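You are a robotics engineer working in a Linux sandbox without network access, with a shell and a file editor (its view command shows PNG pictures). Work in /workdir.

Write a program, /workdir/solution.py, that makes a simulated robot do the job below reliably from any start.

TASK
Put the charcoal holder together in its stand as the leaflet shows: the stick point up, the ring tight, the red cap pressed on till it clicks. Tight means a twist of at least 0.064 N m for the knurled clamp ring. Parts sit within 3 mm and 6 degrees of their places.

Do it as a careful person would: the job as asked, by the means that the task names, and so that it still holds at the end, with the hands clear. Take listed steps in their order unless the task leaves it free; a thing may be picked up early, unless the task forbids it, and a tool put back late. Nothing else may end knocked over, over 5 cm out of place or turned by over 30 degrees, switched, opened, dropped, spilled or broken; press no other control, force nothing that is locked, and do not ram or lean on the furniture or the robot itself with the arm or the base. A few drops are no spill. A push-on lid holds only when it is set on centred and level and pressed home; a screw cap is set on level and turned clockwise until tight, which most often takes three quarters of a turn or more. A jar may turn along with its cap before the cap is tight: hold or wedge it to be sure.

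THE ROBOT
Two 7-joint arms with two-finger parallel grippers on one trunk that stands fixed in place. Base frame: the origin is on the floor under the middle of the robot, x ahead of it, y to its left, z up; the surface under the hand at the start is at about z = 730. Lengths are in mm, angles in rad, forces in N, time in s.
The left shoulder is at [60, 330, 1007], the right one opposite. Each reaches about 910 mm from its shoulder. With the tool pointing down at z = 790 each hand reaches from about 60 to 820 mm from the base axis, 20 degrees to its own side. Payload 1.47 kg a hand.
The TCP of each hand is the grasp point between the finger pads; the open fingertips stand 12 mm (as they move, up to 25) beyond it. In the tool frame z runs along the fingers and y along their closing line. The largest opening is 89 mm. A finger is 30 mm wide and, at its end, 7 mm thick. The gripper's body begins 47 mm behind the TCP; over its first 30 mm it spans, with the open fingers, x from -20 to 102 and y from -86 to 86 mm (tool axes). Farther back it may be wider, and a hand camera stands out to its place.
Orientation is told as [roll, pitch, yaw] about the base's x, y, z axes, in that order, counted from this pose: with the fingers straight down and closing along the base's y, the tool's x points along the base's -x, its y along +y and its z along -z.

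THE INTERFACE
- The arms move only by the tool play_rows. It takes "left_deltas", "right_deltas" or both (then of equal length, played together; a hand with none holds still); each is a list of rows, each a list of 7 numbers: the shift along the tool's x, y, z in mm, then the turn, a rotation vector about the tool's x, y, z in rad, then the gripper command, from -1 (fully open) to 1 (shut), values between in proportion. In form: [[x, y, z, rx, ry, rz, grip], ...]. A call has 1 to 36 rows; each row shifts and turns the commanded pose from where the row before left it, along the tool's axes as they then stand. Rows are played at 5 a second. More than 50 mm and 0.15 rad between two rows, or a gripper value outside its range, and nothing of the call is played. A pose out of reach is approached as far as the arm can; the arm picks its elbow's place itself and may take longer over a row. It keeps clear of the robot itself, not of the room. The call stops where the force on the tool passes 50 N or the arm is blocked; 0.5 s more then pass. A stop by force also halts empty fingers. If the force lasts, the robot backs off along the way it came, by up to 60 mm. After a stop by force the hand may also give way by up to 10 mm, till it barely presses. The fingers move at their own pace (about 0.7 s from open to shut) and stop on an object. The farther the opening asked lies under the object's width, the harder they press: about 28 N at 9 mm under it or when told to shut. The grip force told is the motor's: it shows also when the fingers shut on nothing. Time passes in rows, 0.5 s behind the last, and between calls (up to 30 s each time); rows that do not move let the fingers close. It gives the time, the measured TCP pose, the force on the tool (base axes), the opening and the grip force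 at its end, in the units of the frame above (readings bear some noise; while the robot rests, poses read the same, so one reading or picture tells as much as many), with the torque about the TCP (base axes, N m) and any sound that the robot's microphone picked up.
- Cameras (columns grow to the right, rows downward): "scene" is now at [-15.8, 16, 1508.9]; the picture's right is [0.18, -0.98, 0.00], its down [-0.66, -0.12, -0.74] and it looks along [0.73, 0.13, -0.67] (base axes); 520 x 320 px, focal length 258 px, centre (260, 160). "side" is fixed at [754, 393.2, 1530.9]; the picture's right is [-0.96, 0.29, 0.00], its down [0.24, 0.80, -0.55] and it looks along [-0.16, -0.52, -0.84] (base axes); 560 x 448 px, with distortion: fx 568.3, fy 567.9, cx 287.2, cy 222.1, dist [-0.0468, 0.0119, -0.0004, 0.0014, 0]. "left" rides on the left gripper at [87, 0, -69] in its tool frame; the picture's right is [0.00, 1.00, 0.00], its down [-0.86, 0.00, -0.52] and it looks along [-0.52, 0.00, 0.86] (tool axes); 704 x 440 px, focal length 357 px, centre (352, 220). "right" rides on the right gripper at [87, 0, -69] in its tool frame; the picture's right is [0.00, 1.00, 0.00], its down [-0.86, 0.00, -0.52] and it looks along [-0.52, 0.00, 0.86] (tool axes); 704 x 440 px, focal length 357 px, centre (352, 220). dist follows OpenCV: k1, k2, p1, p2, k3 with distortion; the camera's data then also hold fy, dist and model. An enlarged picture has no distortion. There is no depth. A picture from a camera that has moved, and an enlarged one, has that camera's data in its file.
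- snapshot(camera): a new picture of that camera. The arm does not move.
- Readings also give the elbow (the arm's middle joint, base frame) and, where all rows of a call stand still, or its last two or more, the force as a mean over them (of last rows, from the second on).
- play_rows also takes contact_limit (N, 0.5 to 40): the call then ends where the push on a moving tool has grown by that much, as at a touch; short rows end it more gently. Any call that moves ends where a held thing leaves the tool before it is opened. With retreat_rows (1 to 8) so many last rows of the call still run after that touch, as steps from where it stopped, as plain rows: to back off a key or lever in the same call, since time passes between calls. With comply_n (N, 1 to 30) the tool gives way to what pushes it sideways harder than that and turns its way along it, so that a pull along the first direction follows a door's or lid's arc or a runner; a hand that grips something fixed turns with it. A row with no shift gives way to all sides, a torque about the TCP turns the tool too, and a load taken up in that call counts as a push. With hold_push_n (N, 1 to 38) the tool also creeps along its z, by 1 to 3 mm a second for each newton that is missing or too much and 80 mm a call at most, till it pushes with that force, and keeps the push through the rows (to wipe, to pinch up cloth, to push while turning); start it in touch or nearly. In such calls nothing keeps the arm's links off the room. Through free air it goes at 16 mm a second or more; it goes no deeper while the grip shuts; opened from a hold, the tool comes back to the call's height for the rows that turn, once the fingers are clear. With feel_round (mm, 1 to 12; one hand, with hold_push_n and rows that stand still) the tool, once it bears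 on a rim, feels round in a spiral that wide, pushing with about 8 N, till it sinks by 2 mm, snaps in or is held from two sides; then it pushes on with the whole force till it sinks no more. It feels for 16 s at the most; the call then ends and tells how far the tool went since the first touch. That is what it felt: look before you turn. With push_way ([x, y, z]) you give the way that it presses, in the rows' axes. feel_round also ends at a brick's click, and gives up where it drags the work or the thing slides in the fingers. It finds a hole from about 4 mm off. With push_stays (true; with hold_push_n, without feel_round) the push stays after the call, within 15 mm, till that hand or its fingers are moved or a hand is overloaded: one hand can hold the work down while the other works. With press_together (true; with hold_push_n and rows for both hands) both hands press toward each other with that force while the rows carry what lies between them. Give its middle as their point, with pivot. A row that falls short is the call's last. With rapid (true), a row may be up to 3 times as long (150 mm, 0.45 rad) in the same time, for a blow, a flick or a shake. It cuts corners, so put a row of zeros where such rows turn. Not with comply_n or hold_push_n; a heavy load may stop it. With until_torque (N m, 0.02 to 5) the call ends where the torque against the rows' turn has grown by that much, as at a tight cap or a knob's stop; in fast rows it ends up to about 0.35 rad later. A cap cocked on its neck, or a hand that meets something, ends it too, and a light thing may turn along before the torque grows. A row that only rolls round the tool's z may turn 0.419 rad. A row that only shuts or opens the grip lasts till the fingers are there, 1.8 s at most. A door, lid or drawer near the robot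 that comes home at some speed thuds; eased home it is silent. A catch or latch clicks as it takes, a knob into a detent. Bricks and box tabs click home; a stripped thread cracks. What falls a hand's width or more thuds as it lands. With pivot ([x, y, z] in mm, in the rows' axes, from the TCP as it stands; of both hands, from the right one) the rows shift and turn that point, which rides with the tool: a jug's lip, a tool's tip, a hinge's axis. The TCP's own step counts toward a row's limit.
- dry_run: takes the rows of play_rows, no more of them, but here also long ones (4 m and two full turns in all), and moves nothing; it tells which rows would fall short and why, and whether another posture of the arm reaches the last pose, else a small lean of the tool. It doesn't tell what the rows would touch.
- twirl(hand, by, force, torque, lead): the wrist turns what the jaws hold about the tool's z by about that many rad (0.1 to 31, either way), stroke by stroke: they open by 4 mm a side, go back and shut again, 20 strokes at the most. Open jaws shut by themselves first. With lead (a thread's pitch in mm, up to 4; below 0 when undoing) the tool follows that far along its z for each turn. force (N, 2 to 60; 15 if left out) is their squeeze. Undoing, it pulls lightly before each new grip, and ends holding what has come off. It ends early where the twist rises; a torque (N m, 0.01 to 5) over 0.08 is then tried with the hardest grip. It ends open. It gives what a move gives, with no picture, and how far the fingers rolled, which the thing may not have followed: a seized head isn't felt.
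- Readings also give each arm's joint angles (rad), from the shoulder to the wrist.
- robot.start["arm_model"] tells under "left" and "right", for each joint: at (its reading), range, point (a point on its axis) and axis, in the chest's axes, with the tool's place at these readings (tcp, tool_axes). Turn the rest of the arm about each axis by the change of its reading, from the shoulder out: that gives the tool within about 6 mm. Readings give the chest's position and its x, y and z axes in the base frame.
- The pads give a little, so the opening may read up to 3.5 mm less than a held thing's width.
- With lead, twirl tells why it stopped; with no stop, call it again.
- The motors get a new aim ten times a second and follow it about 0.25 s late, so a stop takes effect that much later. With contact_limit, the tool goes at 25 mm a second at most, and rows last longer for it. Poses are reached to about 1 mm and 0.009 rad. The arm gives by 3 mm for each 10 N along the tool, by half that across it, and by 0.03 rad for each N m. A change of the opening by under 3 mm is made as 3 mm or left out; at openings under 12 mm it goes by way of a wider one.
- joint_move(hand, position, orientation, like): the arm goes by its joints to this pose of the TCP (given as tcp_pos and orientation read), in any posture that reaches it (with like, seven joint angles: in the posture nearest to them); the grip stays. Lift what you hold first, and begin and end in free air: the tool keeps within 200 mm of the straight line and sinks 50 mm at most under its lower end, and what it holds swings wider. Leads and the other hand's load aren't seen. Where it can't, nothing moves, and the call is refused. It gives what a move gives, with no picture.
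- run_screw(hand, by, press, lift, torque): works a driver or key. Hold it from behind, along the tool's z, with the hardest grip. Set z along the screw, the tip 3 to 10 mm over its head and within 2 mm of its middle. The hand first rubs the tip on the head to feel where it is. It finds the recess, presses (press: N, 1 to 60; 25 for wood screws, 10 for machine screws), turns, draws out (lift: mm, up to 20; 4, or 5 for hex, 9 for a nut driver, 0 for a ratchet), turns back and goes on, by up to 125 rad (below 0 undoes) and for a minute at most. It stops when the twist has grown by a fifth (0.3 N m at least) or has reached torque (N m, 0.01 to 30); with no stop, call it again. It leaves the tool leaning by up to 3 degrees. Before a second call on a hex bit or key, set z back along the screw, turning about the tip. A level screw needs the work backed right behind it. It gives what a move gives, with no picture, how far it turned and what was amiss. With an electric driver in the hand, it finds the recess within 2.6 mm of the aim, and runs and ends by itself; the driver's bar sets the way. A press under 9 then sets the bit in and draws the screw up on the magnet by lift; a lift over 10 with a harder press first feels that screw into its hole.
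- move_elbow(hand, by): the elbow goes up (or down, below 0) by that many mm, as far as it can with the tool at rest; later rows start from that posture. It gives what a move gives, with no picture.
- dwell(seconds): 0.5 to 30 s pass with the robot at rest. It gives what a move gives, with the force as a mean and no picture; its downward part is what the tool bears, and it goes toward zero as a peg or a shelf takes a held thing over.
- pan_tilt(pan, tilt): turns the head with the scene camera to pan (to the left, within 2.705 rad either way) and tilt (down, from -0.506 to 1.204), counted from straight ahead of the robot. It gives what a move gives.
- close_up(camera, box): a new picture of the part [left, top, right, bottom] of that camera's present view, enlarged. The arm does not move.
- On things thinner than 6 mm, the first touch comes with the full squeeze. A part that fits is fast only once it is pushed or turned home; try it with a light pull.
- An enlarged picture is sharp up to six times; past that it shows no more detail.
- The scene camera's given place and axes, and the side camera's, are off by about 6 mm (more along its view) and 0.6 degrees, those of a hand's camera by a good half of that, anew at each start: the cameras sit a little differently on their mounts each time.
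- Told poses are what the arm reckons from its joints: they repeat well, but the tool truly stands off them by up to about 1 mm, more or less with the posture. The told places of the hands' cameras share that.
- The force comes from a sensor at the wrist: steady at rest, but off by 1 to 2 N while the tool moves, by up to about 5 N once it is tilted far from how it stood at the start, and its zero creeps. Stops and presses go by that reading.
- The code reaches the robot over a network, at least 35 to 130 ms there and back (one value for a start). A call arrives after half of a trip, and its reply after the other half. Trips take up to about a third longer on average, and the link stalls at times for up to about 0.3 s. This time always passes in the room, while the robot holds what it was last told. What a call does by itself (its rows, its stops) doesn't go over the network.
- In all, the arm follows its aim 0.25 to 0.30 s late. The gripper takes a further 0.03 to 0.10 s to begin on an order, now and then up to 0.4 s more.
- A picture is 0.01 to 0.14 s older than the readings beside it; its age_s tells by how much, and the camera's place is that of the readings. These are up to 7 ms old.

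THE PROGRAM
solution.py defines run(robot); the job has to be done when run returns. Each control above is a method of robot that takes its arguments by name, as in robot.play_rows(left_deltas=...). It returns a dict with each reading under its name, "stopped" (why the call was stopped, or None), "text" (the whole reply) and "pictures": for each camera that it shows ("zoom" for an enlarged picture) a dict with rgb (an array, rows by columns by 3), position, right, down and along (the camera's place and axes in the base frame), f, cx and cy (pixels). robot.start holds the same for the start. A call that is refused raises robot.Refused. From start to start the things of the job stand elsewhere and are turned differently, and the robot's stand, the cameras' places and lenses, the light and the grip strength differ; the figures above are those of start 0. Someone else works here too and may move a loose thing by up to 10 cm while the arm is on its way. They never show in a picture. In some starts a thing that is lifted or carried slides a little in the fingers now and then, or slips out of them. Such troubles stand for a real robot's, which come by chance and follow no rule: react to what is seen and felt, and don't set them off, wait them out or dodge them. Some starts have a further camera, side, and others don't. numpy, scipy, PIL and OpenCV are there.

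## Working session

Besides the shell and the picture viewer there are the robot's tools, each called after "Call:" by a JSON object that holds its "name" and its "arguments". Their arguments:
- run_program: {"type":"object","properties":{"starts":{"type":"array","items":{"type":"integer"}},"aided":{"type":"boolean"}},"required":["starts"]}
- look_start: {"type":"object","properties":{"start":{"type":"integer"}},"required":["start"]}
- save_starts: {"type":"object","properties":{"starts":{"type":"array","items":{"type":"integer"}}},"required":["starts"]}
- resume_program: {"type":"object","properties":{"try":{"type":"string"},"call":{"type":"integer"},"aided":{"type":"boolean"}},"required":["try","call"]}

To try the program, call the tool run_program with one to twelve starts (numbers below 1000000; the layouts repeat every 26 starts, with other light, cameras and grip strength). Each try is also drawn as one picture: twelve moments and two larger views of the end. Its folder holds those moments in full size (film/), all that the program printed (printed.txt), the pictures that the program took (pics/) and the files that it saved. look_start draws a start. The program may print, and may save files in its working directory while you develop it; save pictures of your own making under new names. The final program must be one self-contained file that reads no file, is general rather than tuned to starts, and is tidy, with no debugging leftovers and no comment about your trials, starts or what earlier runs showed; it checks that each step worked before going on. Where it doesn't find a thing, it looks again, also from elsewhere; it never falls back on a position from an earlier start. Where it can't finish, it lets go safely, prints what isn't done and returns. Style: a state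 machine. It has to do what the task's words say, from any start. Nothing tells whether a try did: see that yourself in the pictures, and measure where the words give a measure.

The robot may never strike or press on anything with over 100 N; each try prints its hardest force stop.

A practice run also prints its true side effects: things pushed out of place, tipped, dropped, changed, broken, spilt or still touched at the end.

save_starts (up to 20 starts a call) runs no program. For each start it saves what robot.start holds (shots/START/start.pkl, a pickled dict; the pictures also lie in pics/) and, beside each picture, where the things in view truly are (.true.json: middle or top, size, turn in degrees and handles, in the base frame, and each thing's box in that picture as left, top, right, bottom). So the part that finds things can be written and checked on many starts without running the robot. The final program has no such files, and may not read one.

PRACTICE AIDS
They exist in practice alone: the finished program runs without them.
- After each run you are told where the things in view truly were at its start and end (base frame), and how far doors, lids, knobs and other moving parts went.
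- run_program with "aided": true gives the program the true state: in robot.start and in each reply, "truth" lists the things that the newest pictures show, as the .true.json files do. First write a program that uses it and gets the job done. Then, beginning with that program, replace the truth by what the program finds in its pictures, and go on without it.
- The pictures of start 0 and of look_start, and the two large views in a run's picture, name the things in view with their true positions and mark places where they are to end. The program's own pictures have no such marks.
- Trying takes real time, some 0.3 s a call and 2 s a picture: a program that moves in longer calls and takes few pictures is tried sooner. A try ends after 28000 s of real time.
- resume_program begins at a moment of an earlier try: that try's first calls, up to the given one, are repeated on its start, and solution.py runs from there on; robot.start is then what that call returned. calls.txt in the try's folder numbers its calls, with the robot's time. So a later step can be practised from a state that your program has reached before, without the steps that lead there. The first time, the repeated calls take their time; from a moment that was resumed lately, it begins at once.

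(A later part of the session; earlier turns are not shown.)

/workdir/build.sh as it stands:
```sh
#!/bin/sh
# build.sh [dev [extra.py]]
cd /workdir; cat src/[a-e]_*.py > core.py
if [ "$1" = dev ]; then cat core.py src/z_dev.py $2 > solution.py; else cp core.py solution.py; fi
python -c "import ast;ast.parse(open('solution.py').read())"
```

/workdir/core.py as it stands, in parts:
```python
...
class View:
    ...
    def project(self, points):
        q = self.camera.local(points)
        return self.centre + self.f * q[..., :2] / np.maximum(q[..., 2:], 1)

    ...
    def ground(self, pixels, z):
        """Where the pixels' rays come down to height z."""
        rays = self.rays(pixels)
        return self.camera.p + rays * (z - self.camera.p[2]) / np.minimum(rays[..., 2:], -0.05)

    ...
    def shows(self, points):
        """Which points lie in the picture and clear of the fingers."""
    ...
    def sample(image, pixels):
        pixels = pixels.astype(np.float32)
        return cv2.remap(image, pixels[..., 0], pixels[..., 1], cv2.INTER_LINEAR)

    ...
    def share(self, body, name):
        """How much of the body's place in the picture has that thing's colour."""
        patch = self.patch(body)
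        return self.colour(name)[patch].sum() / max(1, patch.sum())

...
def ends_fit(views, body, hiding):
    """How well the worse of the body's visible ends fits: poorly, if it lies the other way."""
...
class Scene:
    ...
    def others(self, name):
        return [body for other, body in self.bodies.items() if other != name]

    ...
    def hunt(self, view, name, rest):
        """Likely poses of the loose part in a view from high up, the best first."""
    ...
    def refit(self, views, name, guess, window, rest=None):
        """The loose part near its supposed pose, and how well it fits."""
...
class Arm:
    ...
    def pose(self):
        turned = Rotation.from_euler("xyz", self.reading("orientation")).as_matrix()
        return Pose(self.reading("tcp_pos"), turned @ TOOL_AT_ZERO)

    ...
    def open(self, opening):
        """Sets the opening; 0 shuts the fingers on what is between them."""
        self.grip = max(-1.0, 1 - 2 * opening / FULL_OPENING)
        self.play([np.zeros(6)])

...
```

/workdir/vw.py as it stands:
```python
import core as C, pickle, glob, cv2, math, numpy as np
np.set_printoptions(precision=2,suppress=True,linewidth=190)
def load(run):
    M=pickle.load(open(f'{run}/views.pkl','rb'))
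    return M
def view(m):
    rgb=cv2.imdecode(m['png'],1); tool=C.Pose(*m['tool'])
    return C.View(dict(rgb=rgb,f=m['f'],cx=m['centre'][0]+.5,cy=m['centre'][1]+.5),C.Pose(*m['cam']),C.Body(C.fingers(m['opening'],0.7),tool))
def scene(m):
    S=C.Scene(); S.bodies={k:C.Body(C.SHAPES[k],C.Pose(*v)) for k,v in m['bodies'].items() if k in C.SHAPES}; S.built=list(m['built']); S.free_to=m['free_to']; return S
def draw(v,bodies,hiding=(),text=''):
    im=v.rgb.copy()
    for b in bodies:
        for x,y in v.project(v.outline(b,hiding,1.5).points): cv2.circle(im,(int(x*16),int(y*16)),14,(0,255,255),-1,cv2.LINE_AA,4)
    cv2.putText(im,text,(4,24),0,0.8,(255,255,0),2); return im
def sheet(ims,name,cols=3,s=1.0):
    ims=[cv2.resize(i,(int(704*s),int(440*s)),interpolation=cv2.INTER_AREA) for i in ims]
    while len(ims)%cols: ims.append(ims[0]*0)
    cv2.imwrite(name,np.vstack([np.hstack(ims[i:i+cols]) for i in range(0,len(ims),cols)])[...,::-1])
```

View /workdir/runs/030_start32/film.png

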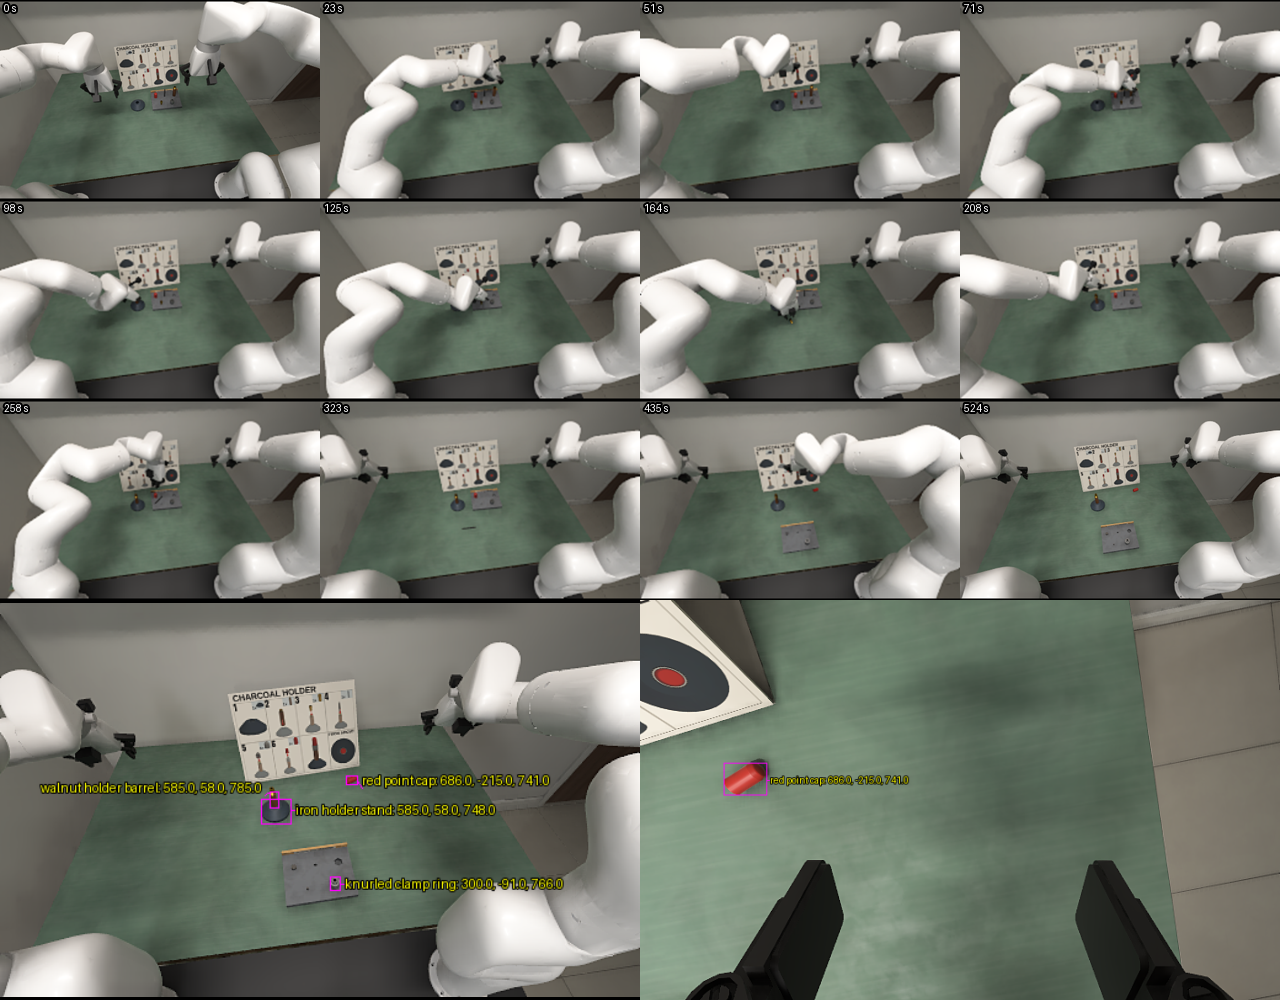

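```bash
cd /workdir && awk 'NR>=335 && NR<=482' runs/030_start32/log.txt | grep -E "FIT|close_up|==" | cut -c1-200
```

```text
== survey stick left 280
194 close_up camera=left box=[298, 367, 415, 440]
   FIT stick q=0.51 moved=[ 2.5 -0.2 -0.3] mid=[411.4  -4.1 733.5] tilt=90.0 err=[ 2.4 -0.1 -0.5] true_tilt=90
   FIT stick q=0.49 moved=[ 2.7 -0.  -0.1] mid=[411.6  -3.9 733.8] tilt=90.0 err=[ 2.6  0.1 -0.2] true_tilt=90
   FIT stick q=0.49 moved=[ 2.   0.1 -0. ] mid=[411.5  -4.3 733.7] tilt=90.0 err=[ 2.5 -0.3 -0.3] true_tilt=90
   FIT stick q=0.49 moved=[ 1.9  0.1 -0. ] mid=[411.5  -4.3 733.7] tilt=90.0 err=[ 2.5 -0.3 -0.3] true_tilt=90
   FIT stick q=0.44 moved=[1.6 0.1 0. ] mid=[411.5  -4.4 733.7] tilt=90.0 err=[ 2.5 -0.4 -0.3] true_tilt=90
   FIT stick q=0.45 moved=[-1.   0.4 -0.2] mid=[408.7  -4.1 733.6] tilt=90.0 err=[-0.3 -0.1 -0.4] true_tilt=90
   FIT stick q=0.42 moved=[-0.7 -0.3 -0. ] mid=[410.1  -4.3 734. ] tilt=90.0 err=[ 1.1 -0.3  0. ] true_tilt=90
   FIT stick q=0.33 moved=[ 0.  -0.3 -0.2] mid=[410.8  -4.8 733.7] tilt=90.0 err=[ 1.8 -0.8 -0.3] true_tilt=90
195 close_up camera=left box=[376, 112, 520, 202]
   FIT stick q=0.52 moved=[ 1.3 -0.3  0.1] mid=[ 688.1 -102.5  734.1] tilt=90.0 err=[279.1 -98.5   0.1] true_tilt=90
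   FIT stick q=0.63 moved=[-7.7  0.5 -0. ] mid=[680.4 -80.7 733.9] tilt=90.0 err=[271.4 -76.7  -0.1] true_tilt=90
   FIT stick q=0.57 moved=[-8.2  4.4 -0. ] mid=[ 680.4 -122.3  733.7] tilt=90.0 err=[ 271.4 -118.3   -0.3] true_tilt=90
   FIT stick q=0.58 moved=[-6.6 -2.3 -0. ] mid=[ 680.4 -128.6  733.7] tilt=90.0 err=[ 271.4 -124.6   -0.3] true_tilt=90
   FIT stick q=0.62 moved=[-7.2  1.5 -0. ] mid=[680.4 -80.8 733.8] tilt=90.0 err=[271.4 -76.8  -0.2] true_tilt=90
   FIT stick q=0.65 moved=[-6.5  1.8  0.1] mid=[680.3 -79.3 734.2] tilt=90.0 err=[271.3 -75.3   0.2] true_tilt=90
196 close_up camera=left box=[449, 115, 580, 197]
   FIT stick q=0.56 moved=[ 0.1  1.6 -0.1] mid=[ 688.2 -175.7  733.6] tilt=90.0 err=[ 279.2 -171.7   -0.4] true_tilt=90
   FIT stick q=0.57 moved=[ 0.3  1.7 -0.1] mid=[ 688.2 -175.8  733.4] tilt=90.0 err=[ 279.2 -171.8   -0.6] true_tilt=90
   FIT stick q=0.55 moved=[ 0.2  6.6 -0.3] mid=[ 688.2 -175.8  733.7] tilt=90.0 err=[ 279.2 -171.8   -0.3] true_tilt=90
   FIT stick q=0.58 moved=[ 0.4  7.5 -0.1] mid=[ 688.2 -175.3  733.6] tilt=90.0 err=[ 279.2 -171.3   -0.4] true_tilt=90
   FIT stick q=0.51 moved=[ 0.9 -3.  -0.2] mid=[ 688.3 -162.4  733.7] tilt=90.0 err=[ 279.3 -158.4   -0.3] true_tilt=90
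   FIT stick q=0.51 moved=[-0.5  0.6 -0.3] mid=[ 688.2 -190.3  733.3] tilt=90.0 err=[ 279.2 -186.3   -0.7] true_tilt=90
   FIT stick q=0.52 moved=[ 0.8  4.3 -0.1] mid=[ 688.1 -174.9  733.9] tilt=90.0 err=[ 279.1 -170.9   -0.1] true_tilt=90
   FIT stick q=0.58 moved=[-8.6  7.2 -0.1] mid=[ 680.4 -182.5  733.6] tilt=90.0 err=[ 271.4 -178.5   -0.4] true_tilt=90
199 close_up camera=left box=[279, 127, 399, 202]
   FIT stick q=0.92 moved=[-0.  -1.6 -0. ] mid=[680.3 -80.9 734.2] tilt=90.0 err=[271.3 -76.9   0.2] true_tilt=90
   FIT stick q=0.93 moved=[-0.  -1.9 -0.1] mid=[680.4 -82.6 733.8] tilt=90.0 err=[271.4 -78.6  -0.2] true_tilt=90
   FIT stick q=0.92 moved=[-0.  -1.9 -0.1] mid=[680.4 -82.6 733.8] tilt=90.0 err=[271.4 -78.6  -0.2] true_tilt=90
   FIT stick q=0.61 moved=[-7.7  7.2 -0.1] mid=[680.3 -95.3 734. ] tilt=90.0 err=[271.3 -91.3  -0. ] true_tilt=90
== approach stick left 292
== survey stick left 293
204 close_up camera=left box=[438, 216, 600, 318]
   FIT stick q=0.65 moved=[-0.5 -0.2  0. ] mid=[650.1 -37.6 734.1] tilt=90.0 err=[241.1 -33.6   0.1] true_tilt=90
   FIT stick q=0.65 moved=[-0.5 -2.1  0. ] mid=[650.1 -37.6 734.1] tilt=90.0 err=[241.1 -33.6   0.1] true_tilt=90
   FIT stick q=0.65 moved=[-0.4  0.8 -0. ] mid=[650.1 -37.6 734. ] tilt=90.0 err=[241.1 -33.6   0. ] true_tilt=90
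   FIT stick q=0.26 moved=[-0.3 -1.2 -0. ] mid=[650.3 -37.4 733.9] tilt=90.0 err=[241.3 -33.4  -0.1] true_tilt=90
205 close_up camera=left box=[501, 196, 619, 269]
   FIT stick q=0.64 moved=[-8.   6.5  0.1] mid=[675.2 -75.4 734. ] tilt=90.0 err=[266.2 -71.4   0. ] true_tilt=90
   FIT stick q=0.63 moved=[5.7 1.4 0. ] mid=[689.1 -80.2 734.1] tilt=90.0 err=[280.1 -76.2   0.1] true_tilt=90
   FIT stick q=0.64 moved=[-6.9  1.9  0.1] mid=[676.2 -81.6 734.6] tilt=89.9 err=[267.2 -77.6   0.6] true_tilt=90
   FIT stick q=0.30 moved=[-0.2 -0.   0. ] mid=[689.8 -78.  734. ] tilt=89.9 err=[280.8 -74.   -0. ] true_tilt=90
206 close_up camera=left box=[558, 199, 676, 272]
   FIT stick q=0.34 moved=[-7.1 -3.5 -0. ] mid=[ 676.  -143.3  734.2] tilt=90.0 err=[ 267.  -139.3    0.2] true_tilt=90
207 close_up camera=left box=[438, 216, 599, 316]
   FIT stick q=0.51 moved=[ 3.7 -0.6 -1. ] mid=[647.8 -19.7 769.7] tilt=32.8 err=[238.8 -15.7  35.7] true_tilt=90
   FIT stick q=0.37 moved=[ 3.4 -1.1 -1.1] mid=[647.2 -19.6 770.2] tilt=26.8 err=[238.2 -15.6  36.2] true_tilt=90
   FIT stick q=0.47 moved=[ 4.3 -0.2 -0.8] mid=[648.6 -19.5 770.2] tilt=26.8 err=[239.6 -15.5  36.2] true_tilt=90
   FIT stick q=0.39 moved=[ 4.2 -1.2 -1.4] mid=[646.  -19.6 770.2] tilt=26.2 err=[237.  -15.6  36.2] true_tilt=90
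   FIT stick q=0.42 moved=[ 4.5 -1.  -1.3] mid=[645.4 -19.7 769.7] tilt=28.3 err=[236.4 -15.7  35.7] true_tilt=90
   FIT stick q=0.41 moved=[-0.3 -1.1 -1.2] mid=[638.  -19.  771.2] tilt=27.3 err=[229.  -15.   37.2] true_tilt=90
   FIT stick q=0.41 moved=[-0.1 -0.9 -0.9] mid=[656.3 -29.  751.1] tilt=60.2 err=[247.3 -25.   17.1] true_tilt=90
208 close_up camera=left box=[436, 216, 602, 320]
   FIT stick q=0.36 moved=[ 0.2 -1.  -0.7] mid=[652.7 -32.7 743.7] tilt=71.5 err=[243.7 -28.7   9.7] true_tilt=90
   FIT stick q=0.59 moved=[ 0.2 -0.2 -0. ] mid=[651.2 -34.5 740.7] tilt=80.5 err=[242.2 -30.5   6.7] true_tilt=90
   FIT stick q=0.33 moved=[-0.3 -1.3 -1.3] mid=[653.6 -31.3 746.6] tilt=66.8 err=[244.6 -27.3  12.6] true_tilt=90
   FIT stick q=0.58 moved=[ 0.2 -0.4 -0.4] mid=[650.9 -35.8 738.1] tilt=83.9 err=[241.9 -31.8   4.1] true_tilt=90
   FIT stick q=0.32 moved=[-0.1 -1.3 -1.4] mid=[654.  -31.1 746.9] tilt=66.1 err=[245.  -27.1  12.9] true_tilt=90
   FIT stick q=0.52 moved=[ 0.1 -0.2 -0.2] mid=[651.6 -33.6 742.8] tilt=76.3 err=[242.6 -29.6   8.8] true_tilt=90
   FIT stick q=0.31 moved=[0.2 1.1 0.8] mid=[652.3 -30.5 745.9] tilt=71.5 err=[243.3 -26.5  11.9] true_tilt=90
   FIT stick q=0.38 moved=[ 0.2 -1.8 -0.6] mid=[652.6 -32.6 744. ] tilt=71.9 err=[243.6 -28.6  10. ] true_tilt=90
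209 close_up camera=left box=[504, 195, 633, 276]
   FIT stick q=0.65 moved=[-7.9  5.3 -1.7] mid=[676.  -73.5 748.9] tilt=119.9 err=[267.  -69.5  14.9] true_tilt=90
   FIT stick q=0.60 moved=[-7.6  0.3 -1.5] mid=[675.8 -74.3 744.4] tilt=69.7 err=[266.8 -70.3  10.4] true_tilt=90
   FIT stick q=0.52 moved=[-6.7  6.7  1.3] mid=[677.2 -69.  757.1] tilt=59.1 err=[268.2 -65.   23.1] true_tilt=90
   FIT stick q=0.61 moved=[-7.1 -7.7 -0.9] mid=[675.6 -82.7 742.2] tilt=74.9 err=[266.6 -78.7   8.2] true_tilt=90
   FIT stick q=0.64 moved=[-7.7 -9.  -1.7] mid=[675.9 -82.7 746.8] tilt=65.0 err=[266.9 -78.7  12.8] true_tilt=90
   FIT stick q=0.57 moved=[-6.8  6.9  1.9] mid=[677.4 -67.3 760.5] tilt=54.7 err=[268.4 -63.3  26.5] true_tilt=90
212 close_up camera=left box=[411, 206, 532, 282]
   FIT stick q=0.42 moved=[ 4.8 -1.9 -0.8] mid=[680.6 -77.4 733.1] tilt=90.1 err=[271.6 -73.4  -0.9] true_tilt=90
   FIT stick q=0.74 moved=[-0.8 -4.5 -0. ] mid=[675.3 -86.1 734.6] tilt=89.9 err=[266.3 -82.1   0.6] true_tilt=90
   FIT stick q=0.63 moved=[ -0.6  -4.3 -13.6] mid=[675.4 -77.4 735.9] tilt=118.9 err=[266.4 -73.4   1.9] true_tilt=90
   FIT stick q=0.75 moved=[-7.8 -2.8 -1.3] mid=[667.2 -79.9 735.2] tilt=117.9 err=[258.2 -75.9   1.2] true_tilt=90
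   FIT stick q=0.75 moved=[ -0.7  -8.9 -14.4] mid=[674.9 -91.8 727.1] tilt=75.9 err=[265.9 -87.8  -6.9] true_tilt=90
   FIT stick q=0.00 moved=[0. 0. 0.] mid=[674.9 -91.8 727.1] tilt=75.9 err=[265.9 -87.8  -6.9] true_tilt=90
   FIT stick q=0.42 moved=[-6.6  2.8  0.1] mid=[682.3 -77.4 734.1] tilt=90.1 err=[273.3 -73.4   0.1] true_tilt=90
   FIT stick q=0.60 moved=[-1.3 -1.7 -2.9] mid=[674.8 -74.9 744.2] tilt=65.8 err=[265.8 -70.9  10.2] true_tilt=90
   FIT stick q=0.54 moved=[ 5.3 -0.2  1.8] mid=[680.9 -75.3 745.4] tilt=66.6 err=[271.9 -71.3  11.4] true_tilt=90
   FIT stick q=0.49 moved=[-1.1 -3.2 -5.1] mid=[676.3 -73.  750.6] tilt=61.3 err=[267.3 -69.   16.6] true_tilt=90
   FIT stick q=0.50 moved=[-0.1  0.4  0.7] mid=[676.2 -73.1 750.3] tilt=62.8 err=[267.2 -69.1  16.3] true_tilt=90
== approach stick left 319
== survey stick left 319
218 close_up camera=right box=[342, 249, 459, 323]
   FIT stick q=0.33 moved=[1.7 5.8 0.1] mid=[ 639.4 -180.9  777.1] tilt=0.0 err=[ 230.4 -176.9   43.1] true_tilt=90
219 close_up camera=right box=[267, 196, 384, 269]
   FIT stick q=0.45 moved=[-6.3 -0.4  0.1] mid=[ 681.3 -112.2  733.9] tilt=90.0 err=[ 272.3 -108.2   -0.1] true_tilt=90
220 close_up camera=right box=[238, 199, 355, 272]
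   FIT stick q=0.38 moved=[ 1.1 -0.5  0.2] mid=[688.6 -83.9 741.8] tilt=105.2 err=[279.6 -79.9   7.8] true_tilt=90
   FIT stick q=0.60 moved=[ 6. -1. -0.] mid=[688.6 -83.4 741.5] tilt=104.9 err=[279.6 -79.4   7.5] true_tilt=90
   FIT stick q=0.58 moved=[ 5.9 -0.8 -0.6] mid=[688.6 -85.  747.5] tilt=104.9 err=[279.6 -81.   13.5] true_tilt=90
   FIT stick q=0.62 moved=[ 6.2 -1.1  0.5] mid=[688.5 -82.7 738.4] tilt=101.1 err=[279.5 -78.7   4.4] true_tilt=90
   FIT stick q=0.58 moved=[ 5.9 -0.4 -1.3] mid=[688.6 -83.9 743.9] tilt=107.3 err=[279.6 -79.9   9.9] true_tilt=90
   FIT stick q=0.57 moved=[ 6.4 -1.6 -1. ] mid=[688.5 -83.6 738.7] tilt=99.0 err=[279.5 -79.6   4.7] true_tilt=90
   FIT stick q=0.60 moved=[-7.1 -8.5  0.9] mid=[676.6 -94.5 766.1] tilt=35.8 err=[267.6 -90.5  32.1] true_tilt=90
   FIT stick q=0.58 moved=[-7.8  9.5 -3.1] mid=[674.9 -75.1 748. ] tilt=108.2 err=[265.9 -71.1  14. ] true_tilt=90
221 close_up camera=right box=[233, 201, 350, 275]
   FIT stick q=0.61 moved=[-7.   1.2  0. ] mid=[676.6 -83.1 768.1] tilt=32.1 err=[267.6 -79.1  34.1] true_tilt=90
   FIT stick q=0.60 moved=[-7.  -5.   0.3] mid=[676.5 -77.  764.4] tilt=41.8 err=[267.5 -73.   30.4] true_tilt=90
222 close_up camera=right box=[264, 201, 381, 275]
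   FIT stick q=0.60 moved=[-6.6 -6.1  1.6] mid=[ 676.  -115.   756.7] tilt=61.5 err=[ 267.  -111.    22.7] true_tilt=90
225 close_up camera=right box=[325, 209, 442, 283]
   FIT stick q=0.53 moved=[0.4 1.7 9.5] mid=[677.2 -80.7 777.1] tilt=33.2 err=[268.2 -76.7  43.1] true_tilt=90
   FIT stick q=0.53 moved=[ 0.   4.5 -0.9] mid=[677.1 -74.3 774.8] tilt=36.4 err=[268.1 -70.3  40.8] true_tilt=90
   FIT stick q=0.51 moved=[-0.5  3.6  5.1] mid=[676.7 -91.  771.2] tilt=35.7 err=[267.7 -87.   37.2] true_tilt=90
   FIT stick q=0.50 moved=[-0.1  3.8 -2. ] mid=[676.6 -87.6 769.5] tilt=35.1 err=[267.6 -83.6  35.5] true_tilt=90
   FIT stick q=0.57 moved=[0.2 0.8 1.3] mid=[675.1 -74.4 749.5] tilt=108.0 err=[266.1 -70.4  15.5] true_tilt=90
   FIT stick q=0.59 moved=[-0.  -0.7 -1.6] mid=[675.1 -75.4 749. ] tilt=106.4 err=[266.1 -71.4  15. ] true_tilt=90
   FIT stick q=0.47 moved=[-0.3  0.2  8.3] mid=[676.8 -76.9 772.5] tilt=42.2 err=[267.8 -72.9  38.5] true_tilt=90
   FIT stick q=0.47 moved=[-0.1  3.2 -1.1] mid=[676.8 -73.2 771.7] tilt=41.5 err=[267.8 -69.2  37.7] true_tilt=90
   FIT stick q=0.35 moved=[ -0.4   5.5 -19.2] mid=[688.5 -79.9 730. ] tilt=102.5 err=[279.5 -75.9  -4. ] true_tilt=90
   FIT stick q=0.36 moved=[-6.1  1.2 -1.4] mid=[682.2 -78.9 729.6] tilt=101.1 err=[273.2 -74.9  -4.4] true_tilt=90
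== approach stick right 342
229 close_up camera=right box=[265, 0, 569, 190]
   FIT stick q=0.67 moved=[-0.   0.9 -0. ] mid=[676.7 -74.5 748.9] tilt=106.4 err=[267.7 -70.5  14.9] true_tilt=90
232 close_up camera=right box=[139, 0, 599, 288]
   FIT stick q=0.60 moved=[ 0. -2.  0.] mid=[676.8 -76.5 749. ] tilt=106.4 err=[267.8 -72.5  15. ] true_tilt=90
== grasp stick right 353
```

```bash
cd /workdir && cat > t33.py <<'E'
from vw import *
M=load('runs/030_start32')
ims=[]
for m in M:
    if m['n'] in (193,194,195,199,203,217,218,225,229):
        ims.append(draw(view(m),[],text=str(m['n'])))
sheet(ims,'o.jpg',3,0.8)
E
python t33.py
```

```text
(no output)
```

View /workdir/o.jpg

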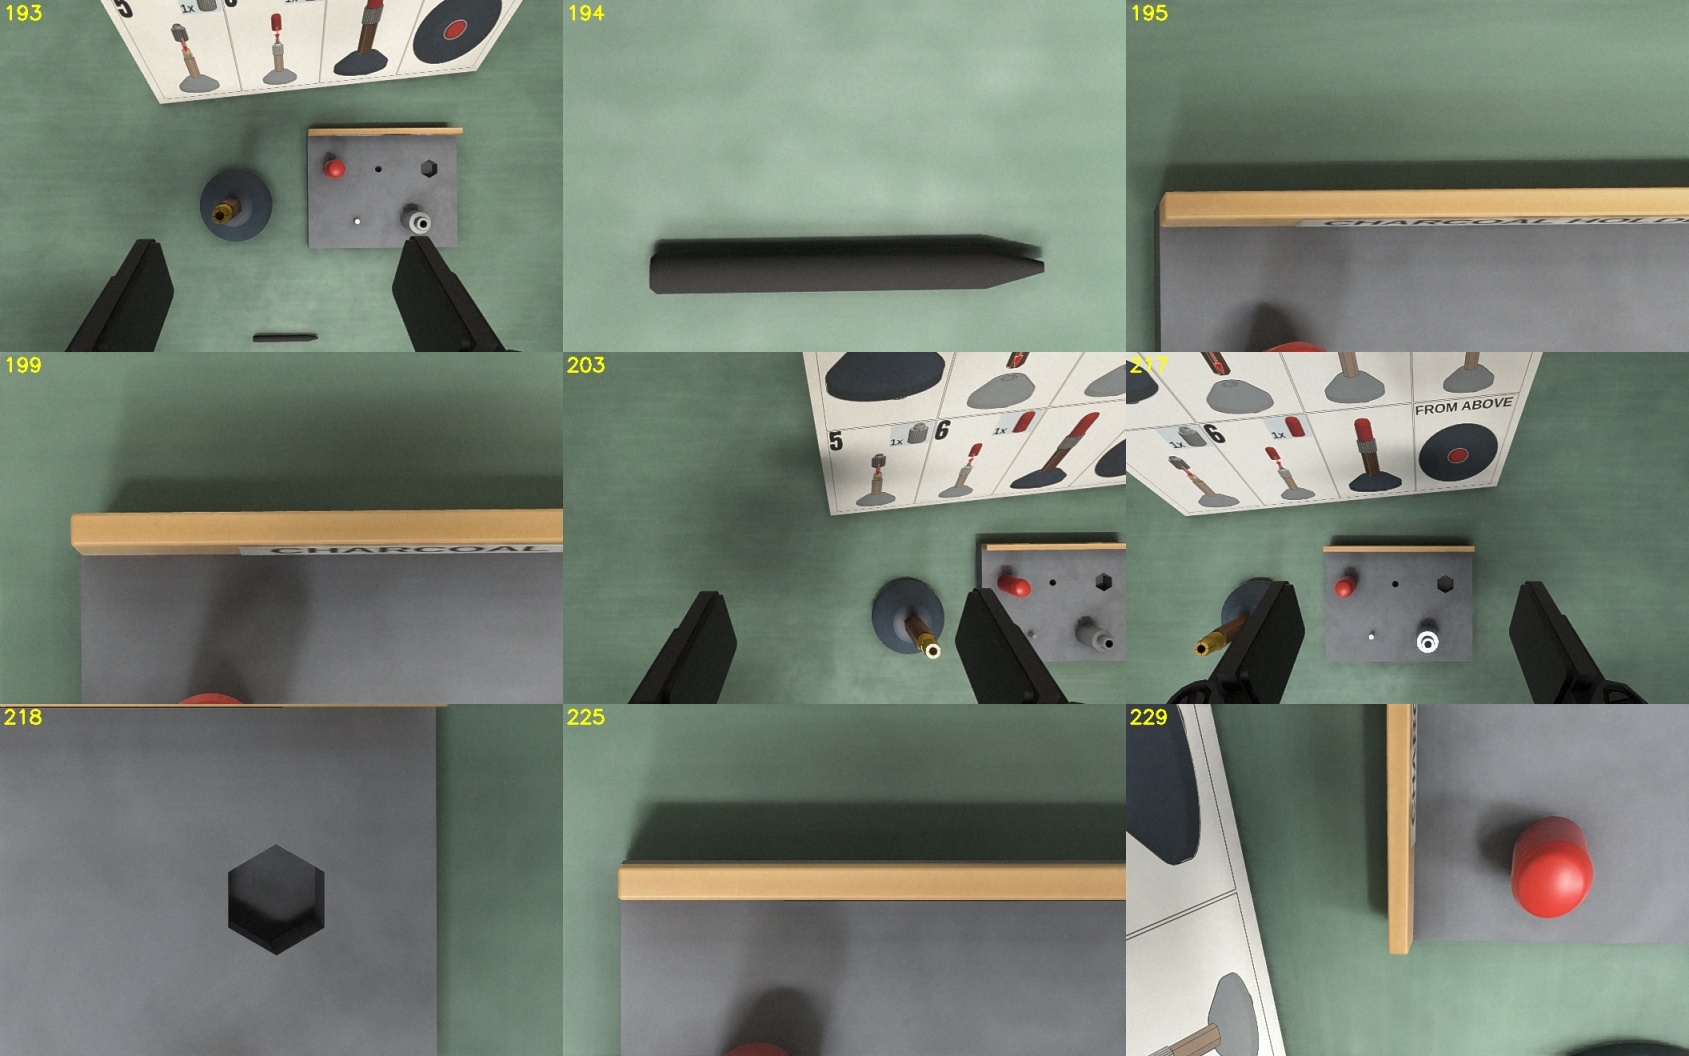

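```bash
cd /workdir && ./build.sh && cat t30.py; ls -d runs/*/views.pkl | wc -l; ls -d runs/*/views.pkl | cut -d/ -f2 | tr '\n' ' '
```

```text
# hunt + close-up refit on every recorded wide view of a fallen part
from vw import *
import sys,time
from multiprocessing import Pool
def cases():
    A=[]
    for r in sorted(glob.glob('runs/02[3458]*')+glob.glob('runs/029*')+glob.glob('runs/03*')):
        try: M=load(r)
        except Exception: continue
        seen=[]
        for k,m in enumerate(M[:-1]):
            t=m['truth'].get(m['part'])
            if m['f']>400 or m['state'] not in('wide','survey') or not t or t['tilt']<10 or 'board' not in m['bodies']: continue
            if any(n==m['part'] and np.linalg.norm(np.array(c)-t['centre'])<15 and np.linalg.norm(p-m['cam'][0])<20 for n,c,p in seen): continue
            seen.append((m['part'],t['centre'],m['cam'][0]))
            Z=[]
            for j in range(k+1,min(len(M),k+9)):
                z=M[j]
                if z['f']<400 or z['state'] not in('close','survey'): break
                if view(z).shows(np.array(t['centre'])+C.lattice((1,1,0),1)*C.SHAPES[m['part']].height*.3).all() and not any(np.linalg.norm(z['cam'][0]-M[i]['cam'][0])<20 for i in Z): Z.append(j)
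            if Z: A.append((r,k,Z))
    return A
def one(a):
    r,k,Z=a; M=load(r); m=M[k]; name=m['part']; t=m['truth'][name]; S=scene(M[Z[0]]); S.bodies.pop(name,None)
    if len(sys.argv)>1 and name not in sys.argv[1:]: return
    v=view(m); vc=view(M[Z[0]]); out=[]
    for rest in (C.Rest.FALLEN,C.Rest.LEANING):
        G=S.hunt(v,name,rest); d=[np.linalg.norm(g.middle-t['centre']) for g in G]
        near=[g for g,x in zip(G,d) if x<22]; rank=next((i for i,x in enumerate(d) if x<22),None)
        for w in (4,8):
            F=[S.refit([vc],name,g,w,rest) for g in near]
            F=[(b,min(q,C.ends_fit([vc],b,S.others(name))+.3)) for b,q in F]
            if F:
                b,q=max(F,key=lambda f:f[1]); out.append(f"{rest.name[0]}{w} r{rank} q{q:.2f} e{np.linalg.norm(b.middle-t['centre']):4.1f} t{math.degrees(b.tilt):3.0f}")
            else: out.append('-')
    print(r[5:8],r[-2:],f"{m['n']:3} {name:6} {t['tilt']:2}",' | '.join(f'{o:24}' for o in out),flush=True)
if __name__=='__main__':
    cv2.setNumThreads(1)
    with Pool(2) as p: p.map(one,cases(),1)
62
021_start10 021_start11 021_start4 021_start5 021_start6 021_start7 021_start8 021_start9 022_start10 022_start11 022_start4 022_start5 022_start6 022_start7 022_start8 022_start9 023_start26 023_start27 023_start28 023_start29 023_start30 023_start31 023_start32 023_start33 023_start34 023_start35 024_start36 024_start37 024_start38 024_start52 024_start53 024_start54 024_start55 024_start56 024_start57 024_start58 025_start27 025_start30 026_start27 026_start30 028_start27 028_start28 028_start29 028_start31 029_start11 029_start5 029_start6 029_start78 029_start79 029_start80 029_start81 029_start82 029_start85 029_start86 029_start87 029_start88 030_start27 030_start28 030_start29 030_start31 030_start32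 030_start33 
```

```bash
cd /workdir && cat > t34.py <<'E'
from vw import *
for run in ('runs/030_start32','runs/030_start27','runs/029_start5'):
    M=load(run); wide=None
    for m in M:
        if m['state']!='survey': continue
        v=view(m)
        if m['f']<400: wide=v; continue
        if np.linalg.norm(v.camera.p-wide.camera.p)>1: continue
        px=np.stack(np.meshgrid(np.arange(20,680,8),np.arange(20,420,8)),-1).astype(float)
        pts=v.ground(px,730); a=v.sample(v.rgb,px).astype(float); b=wide.sample(wide.rgb,wide.project(pts)).astype(float)
        print(run,m['n'],a.mean((0,1)),b.mean((0,1)))
E
python t34.py | head -40
```

```text
runs/030_start32 13 [124.5  125.47 112.27] [103.13 104.82  93.35]
runs/030_start32 35 [134.81 133.72 120.69] [104.52 104.22  93.68]
runs/030_start32 36 [127.1  125.72 113.38] [104.35 103.77  93.29]
runs/030_start32 100 [135.33 153.76 132.84] [141.94 161.3  139.65]
runs/030_start32 165 [133.04 127.78 118.81] [102.57  98.09  90.92]
runs/030_start32 166 [135.64 134.02 132.41] [111.44 110.12 108.8 ]
runs/030_start32 167 [146.18 154.35 135.56] [106.42 111.32  96.45]
runs/030_start32 168 [144.69 153.84 134.01] [115.85 122.46 104.99]
runs/030_start32 194 [140.76 160.87 142.66] [127.92 146.45 129.72]
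runs/030_start32 195 [117.87 124.75 109.68] [102.98 108.55  94.52]
runs/030_start32 196 [143.14 151.87 133.55] [115.62 121.9  105.5 ]
runs/030_start32 204 [142.48 147.49 133.14] [107.45 110.55  98.83]
runs/030_start32 205 [132.48 142.26 123.98] [104.95 111.66  95.72]
runs/030_start32 206 [128.57 135.1  118.77] [106.53 109.96  94.78]
runs/030_start32 207 [147.88 153.26 138.08] [107.76 110.89  98.92]
runs/030_start32 208 [147.87 153.46 138.74] [106.99 110.17  98.66]
runs/030_start32 209 [128.27 136.63 120.46] [105.26 111.05  96.43]
runs/030_start32 218 [103.49 108.56 107.78] [84.2  88.29 87.91]
runs/030_start32 219 [118.44 126.23 110.35] [87.8  92.73 80.17]
runs/030_start32 220 [130.86 139.98 123.85] [ 96.06 101.96  88.99]
runs/030_start32 221 [136.74 146.65 130.66] [ 97.81 104.09  91.45]
runs/030_start32 222 [122.78 128.98 114.56] [89.11 92.69 81.54]
runs/030_start32 249 [104.82 112.29  93.64] [77.19 83.6  69.18]
runs/030_start32 250 [ 93.76 100.99  84.95] [61.79 67.02 55.79]
runs/030_start32 251 [123.48 135.17 116.44] [89.2  99.2  85.14]
runs/030_start32 252 [103.22 111.1   93.07] [78.86 85.79 71.36]
runs/030_start32 253 [103.17 110.58  92.32] [74.66 80.9  66.97]
runs/030_start32 254 [85.01 91.32 76.62] [61.79 67.02 55.79]
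runs/030_start32 272 [112.05 118.43  98.23] [82.52 87.31 71.73]
runs/030_start32 273 [118.72 129.27 110.99] [ 93.65 102.69  87.61]
runs/030_start32 274 [86.95 92.17 76.7 ] [66.61 70.64 58.42]
runs/030_start32 275 [ 93.57 101.41  85.66] [73.15 79.7  66.71]
runs/030_start32 276 [85.12 90.3  75.32] [63.98 67.94 56.25]
runs/030_start32 277 [117.22 124.54 104.14] [84.82 90.15 74.54]
runs/030_start32 290 [133.83 145.69 125.35] [121.53 133.97 114.23]
runs/030_start32 291 [143.94 156.57 134.81] [121.16 133.57 113.85]
runs/030_start32 292 [114.21 131.34 118.7 ] [ 98.01 113.94 102.42]
runs/030_start32 305 [111.74 116.08 103.71] [88.42 91.83 81.7 ]
runs/030_start32 306 [ 97.68 100.8   88.55] [77.68 80.4  70.41]
runs/030_start32 307 [101.8  105.57  92.36] [76.81 80.01 69.65]
```

```bash
cd /workdir && cat > t35.py <<'E'
# all sightings (true and false) in recorded survey close-ups, with features
from vw import *
import sys,time
from multiprocessing import Pool
def cases():
    A=[]
    for r in sorted(glob.glob('runs/02[34589]*')+glob.glob('runs/03*')):
        try: M=load(r)
        except Exception: continue
        for k,m in enumerate(M[:-1]):
            if m['f']>400 or m['state'] not in('wide','survey') or m['part'] not in m['truth']: continue
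            Z=[]
            for j in range(k+1,len(M)):
                z=M[j]
                if z['f']<400 or z['state'] not in('close','survey'): break
                Z.append(j)
            if len(Z)>1 and 'board' in M[Z[0]]['bodies']: A.append((r,k,Z))
    return A
def one(a):
    r,k,Z=a; M=load(r); m=M[k]; name=m['part']; t=m['truth'][name]; S=scene(M[Z[0]]); S.bodies.pop(name,None)
    v=view(m); V=[view(M[j]) for j in Z]; out=[]
    for rest in C.Rest:
        for g in S.hunt(v,name,rest):
            for j,vc in zip(Z,V):
                if np.linalg.norm(vc.camera.p-v.camera.p)>2 or vc.shows(g.skin).mean()<0.9: continue
                b,q=S.refit([vc],name,g,8,rest); e=C.ends_fit([vc],b,S.others(name)) if not b.upright else 1
                out.append(dict(run=r,k=k,j=j,name=name,rest=rest.name,q=q,ends=e,pose=(b.pose.p,b.pose.R),err=np.linalg.norm(b.middle-t['centre']),tilt=t['tilt'],share=v.share(b,name),share0=v.share(g,name)))
                break
    return out
if __name__=='__main__':
    cv2.setNumThreads(1); A=cases(); print(len(A),flush=True)
    with Pool(2) as p: R=sum(p.map(one,A,1),[])
    pickle.dump(R,open('tmp/sightings.pkl','wb')); print(len(R))
E
export OMP_NUM_THREADS=1 OPENBLAS_NUM_THREADS=1; time python t35.py
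```

```text
118
2684
real	6m25.110s
user	12m14.726s
sys	0m5.748s
```

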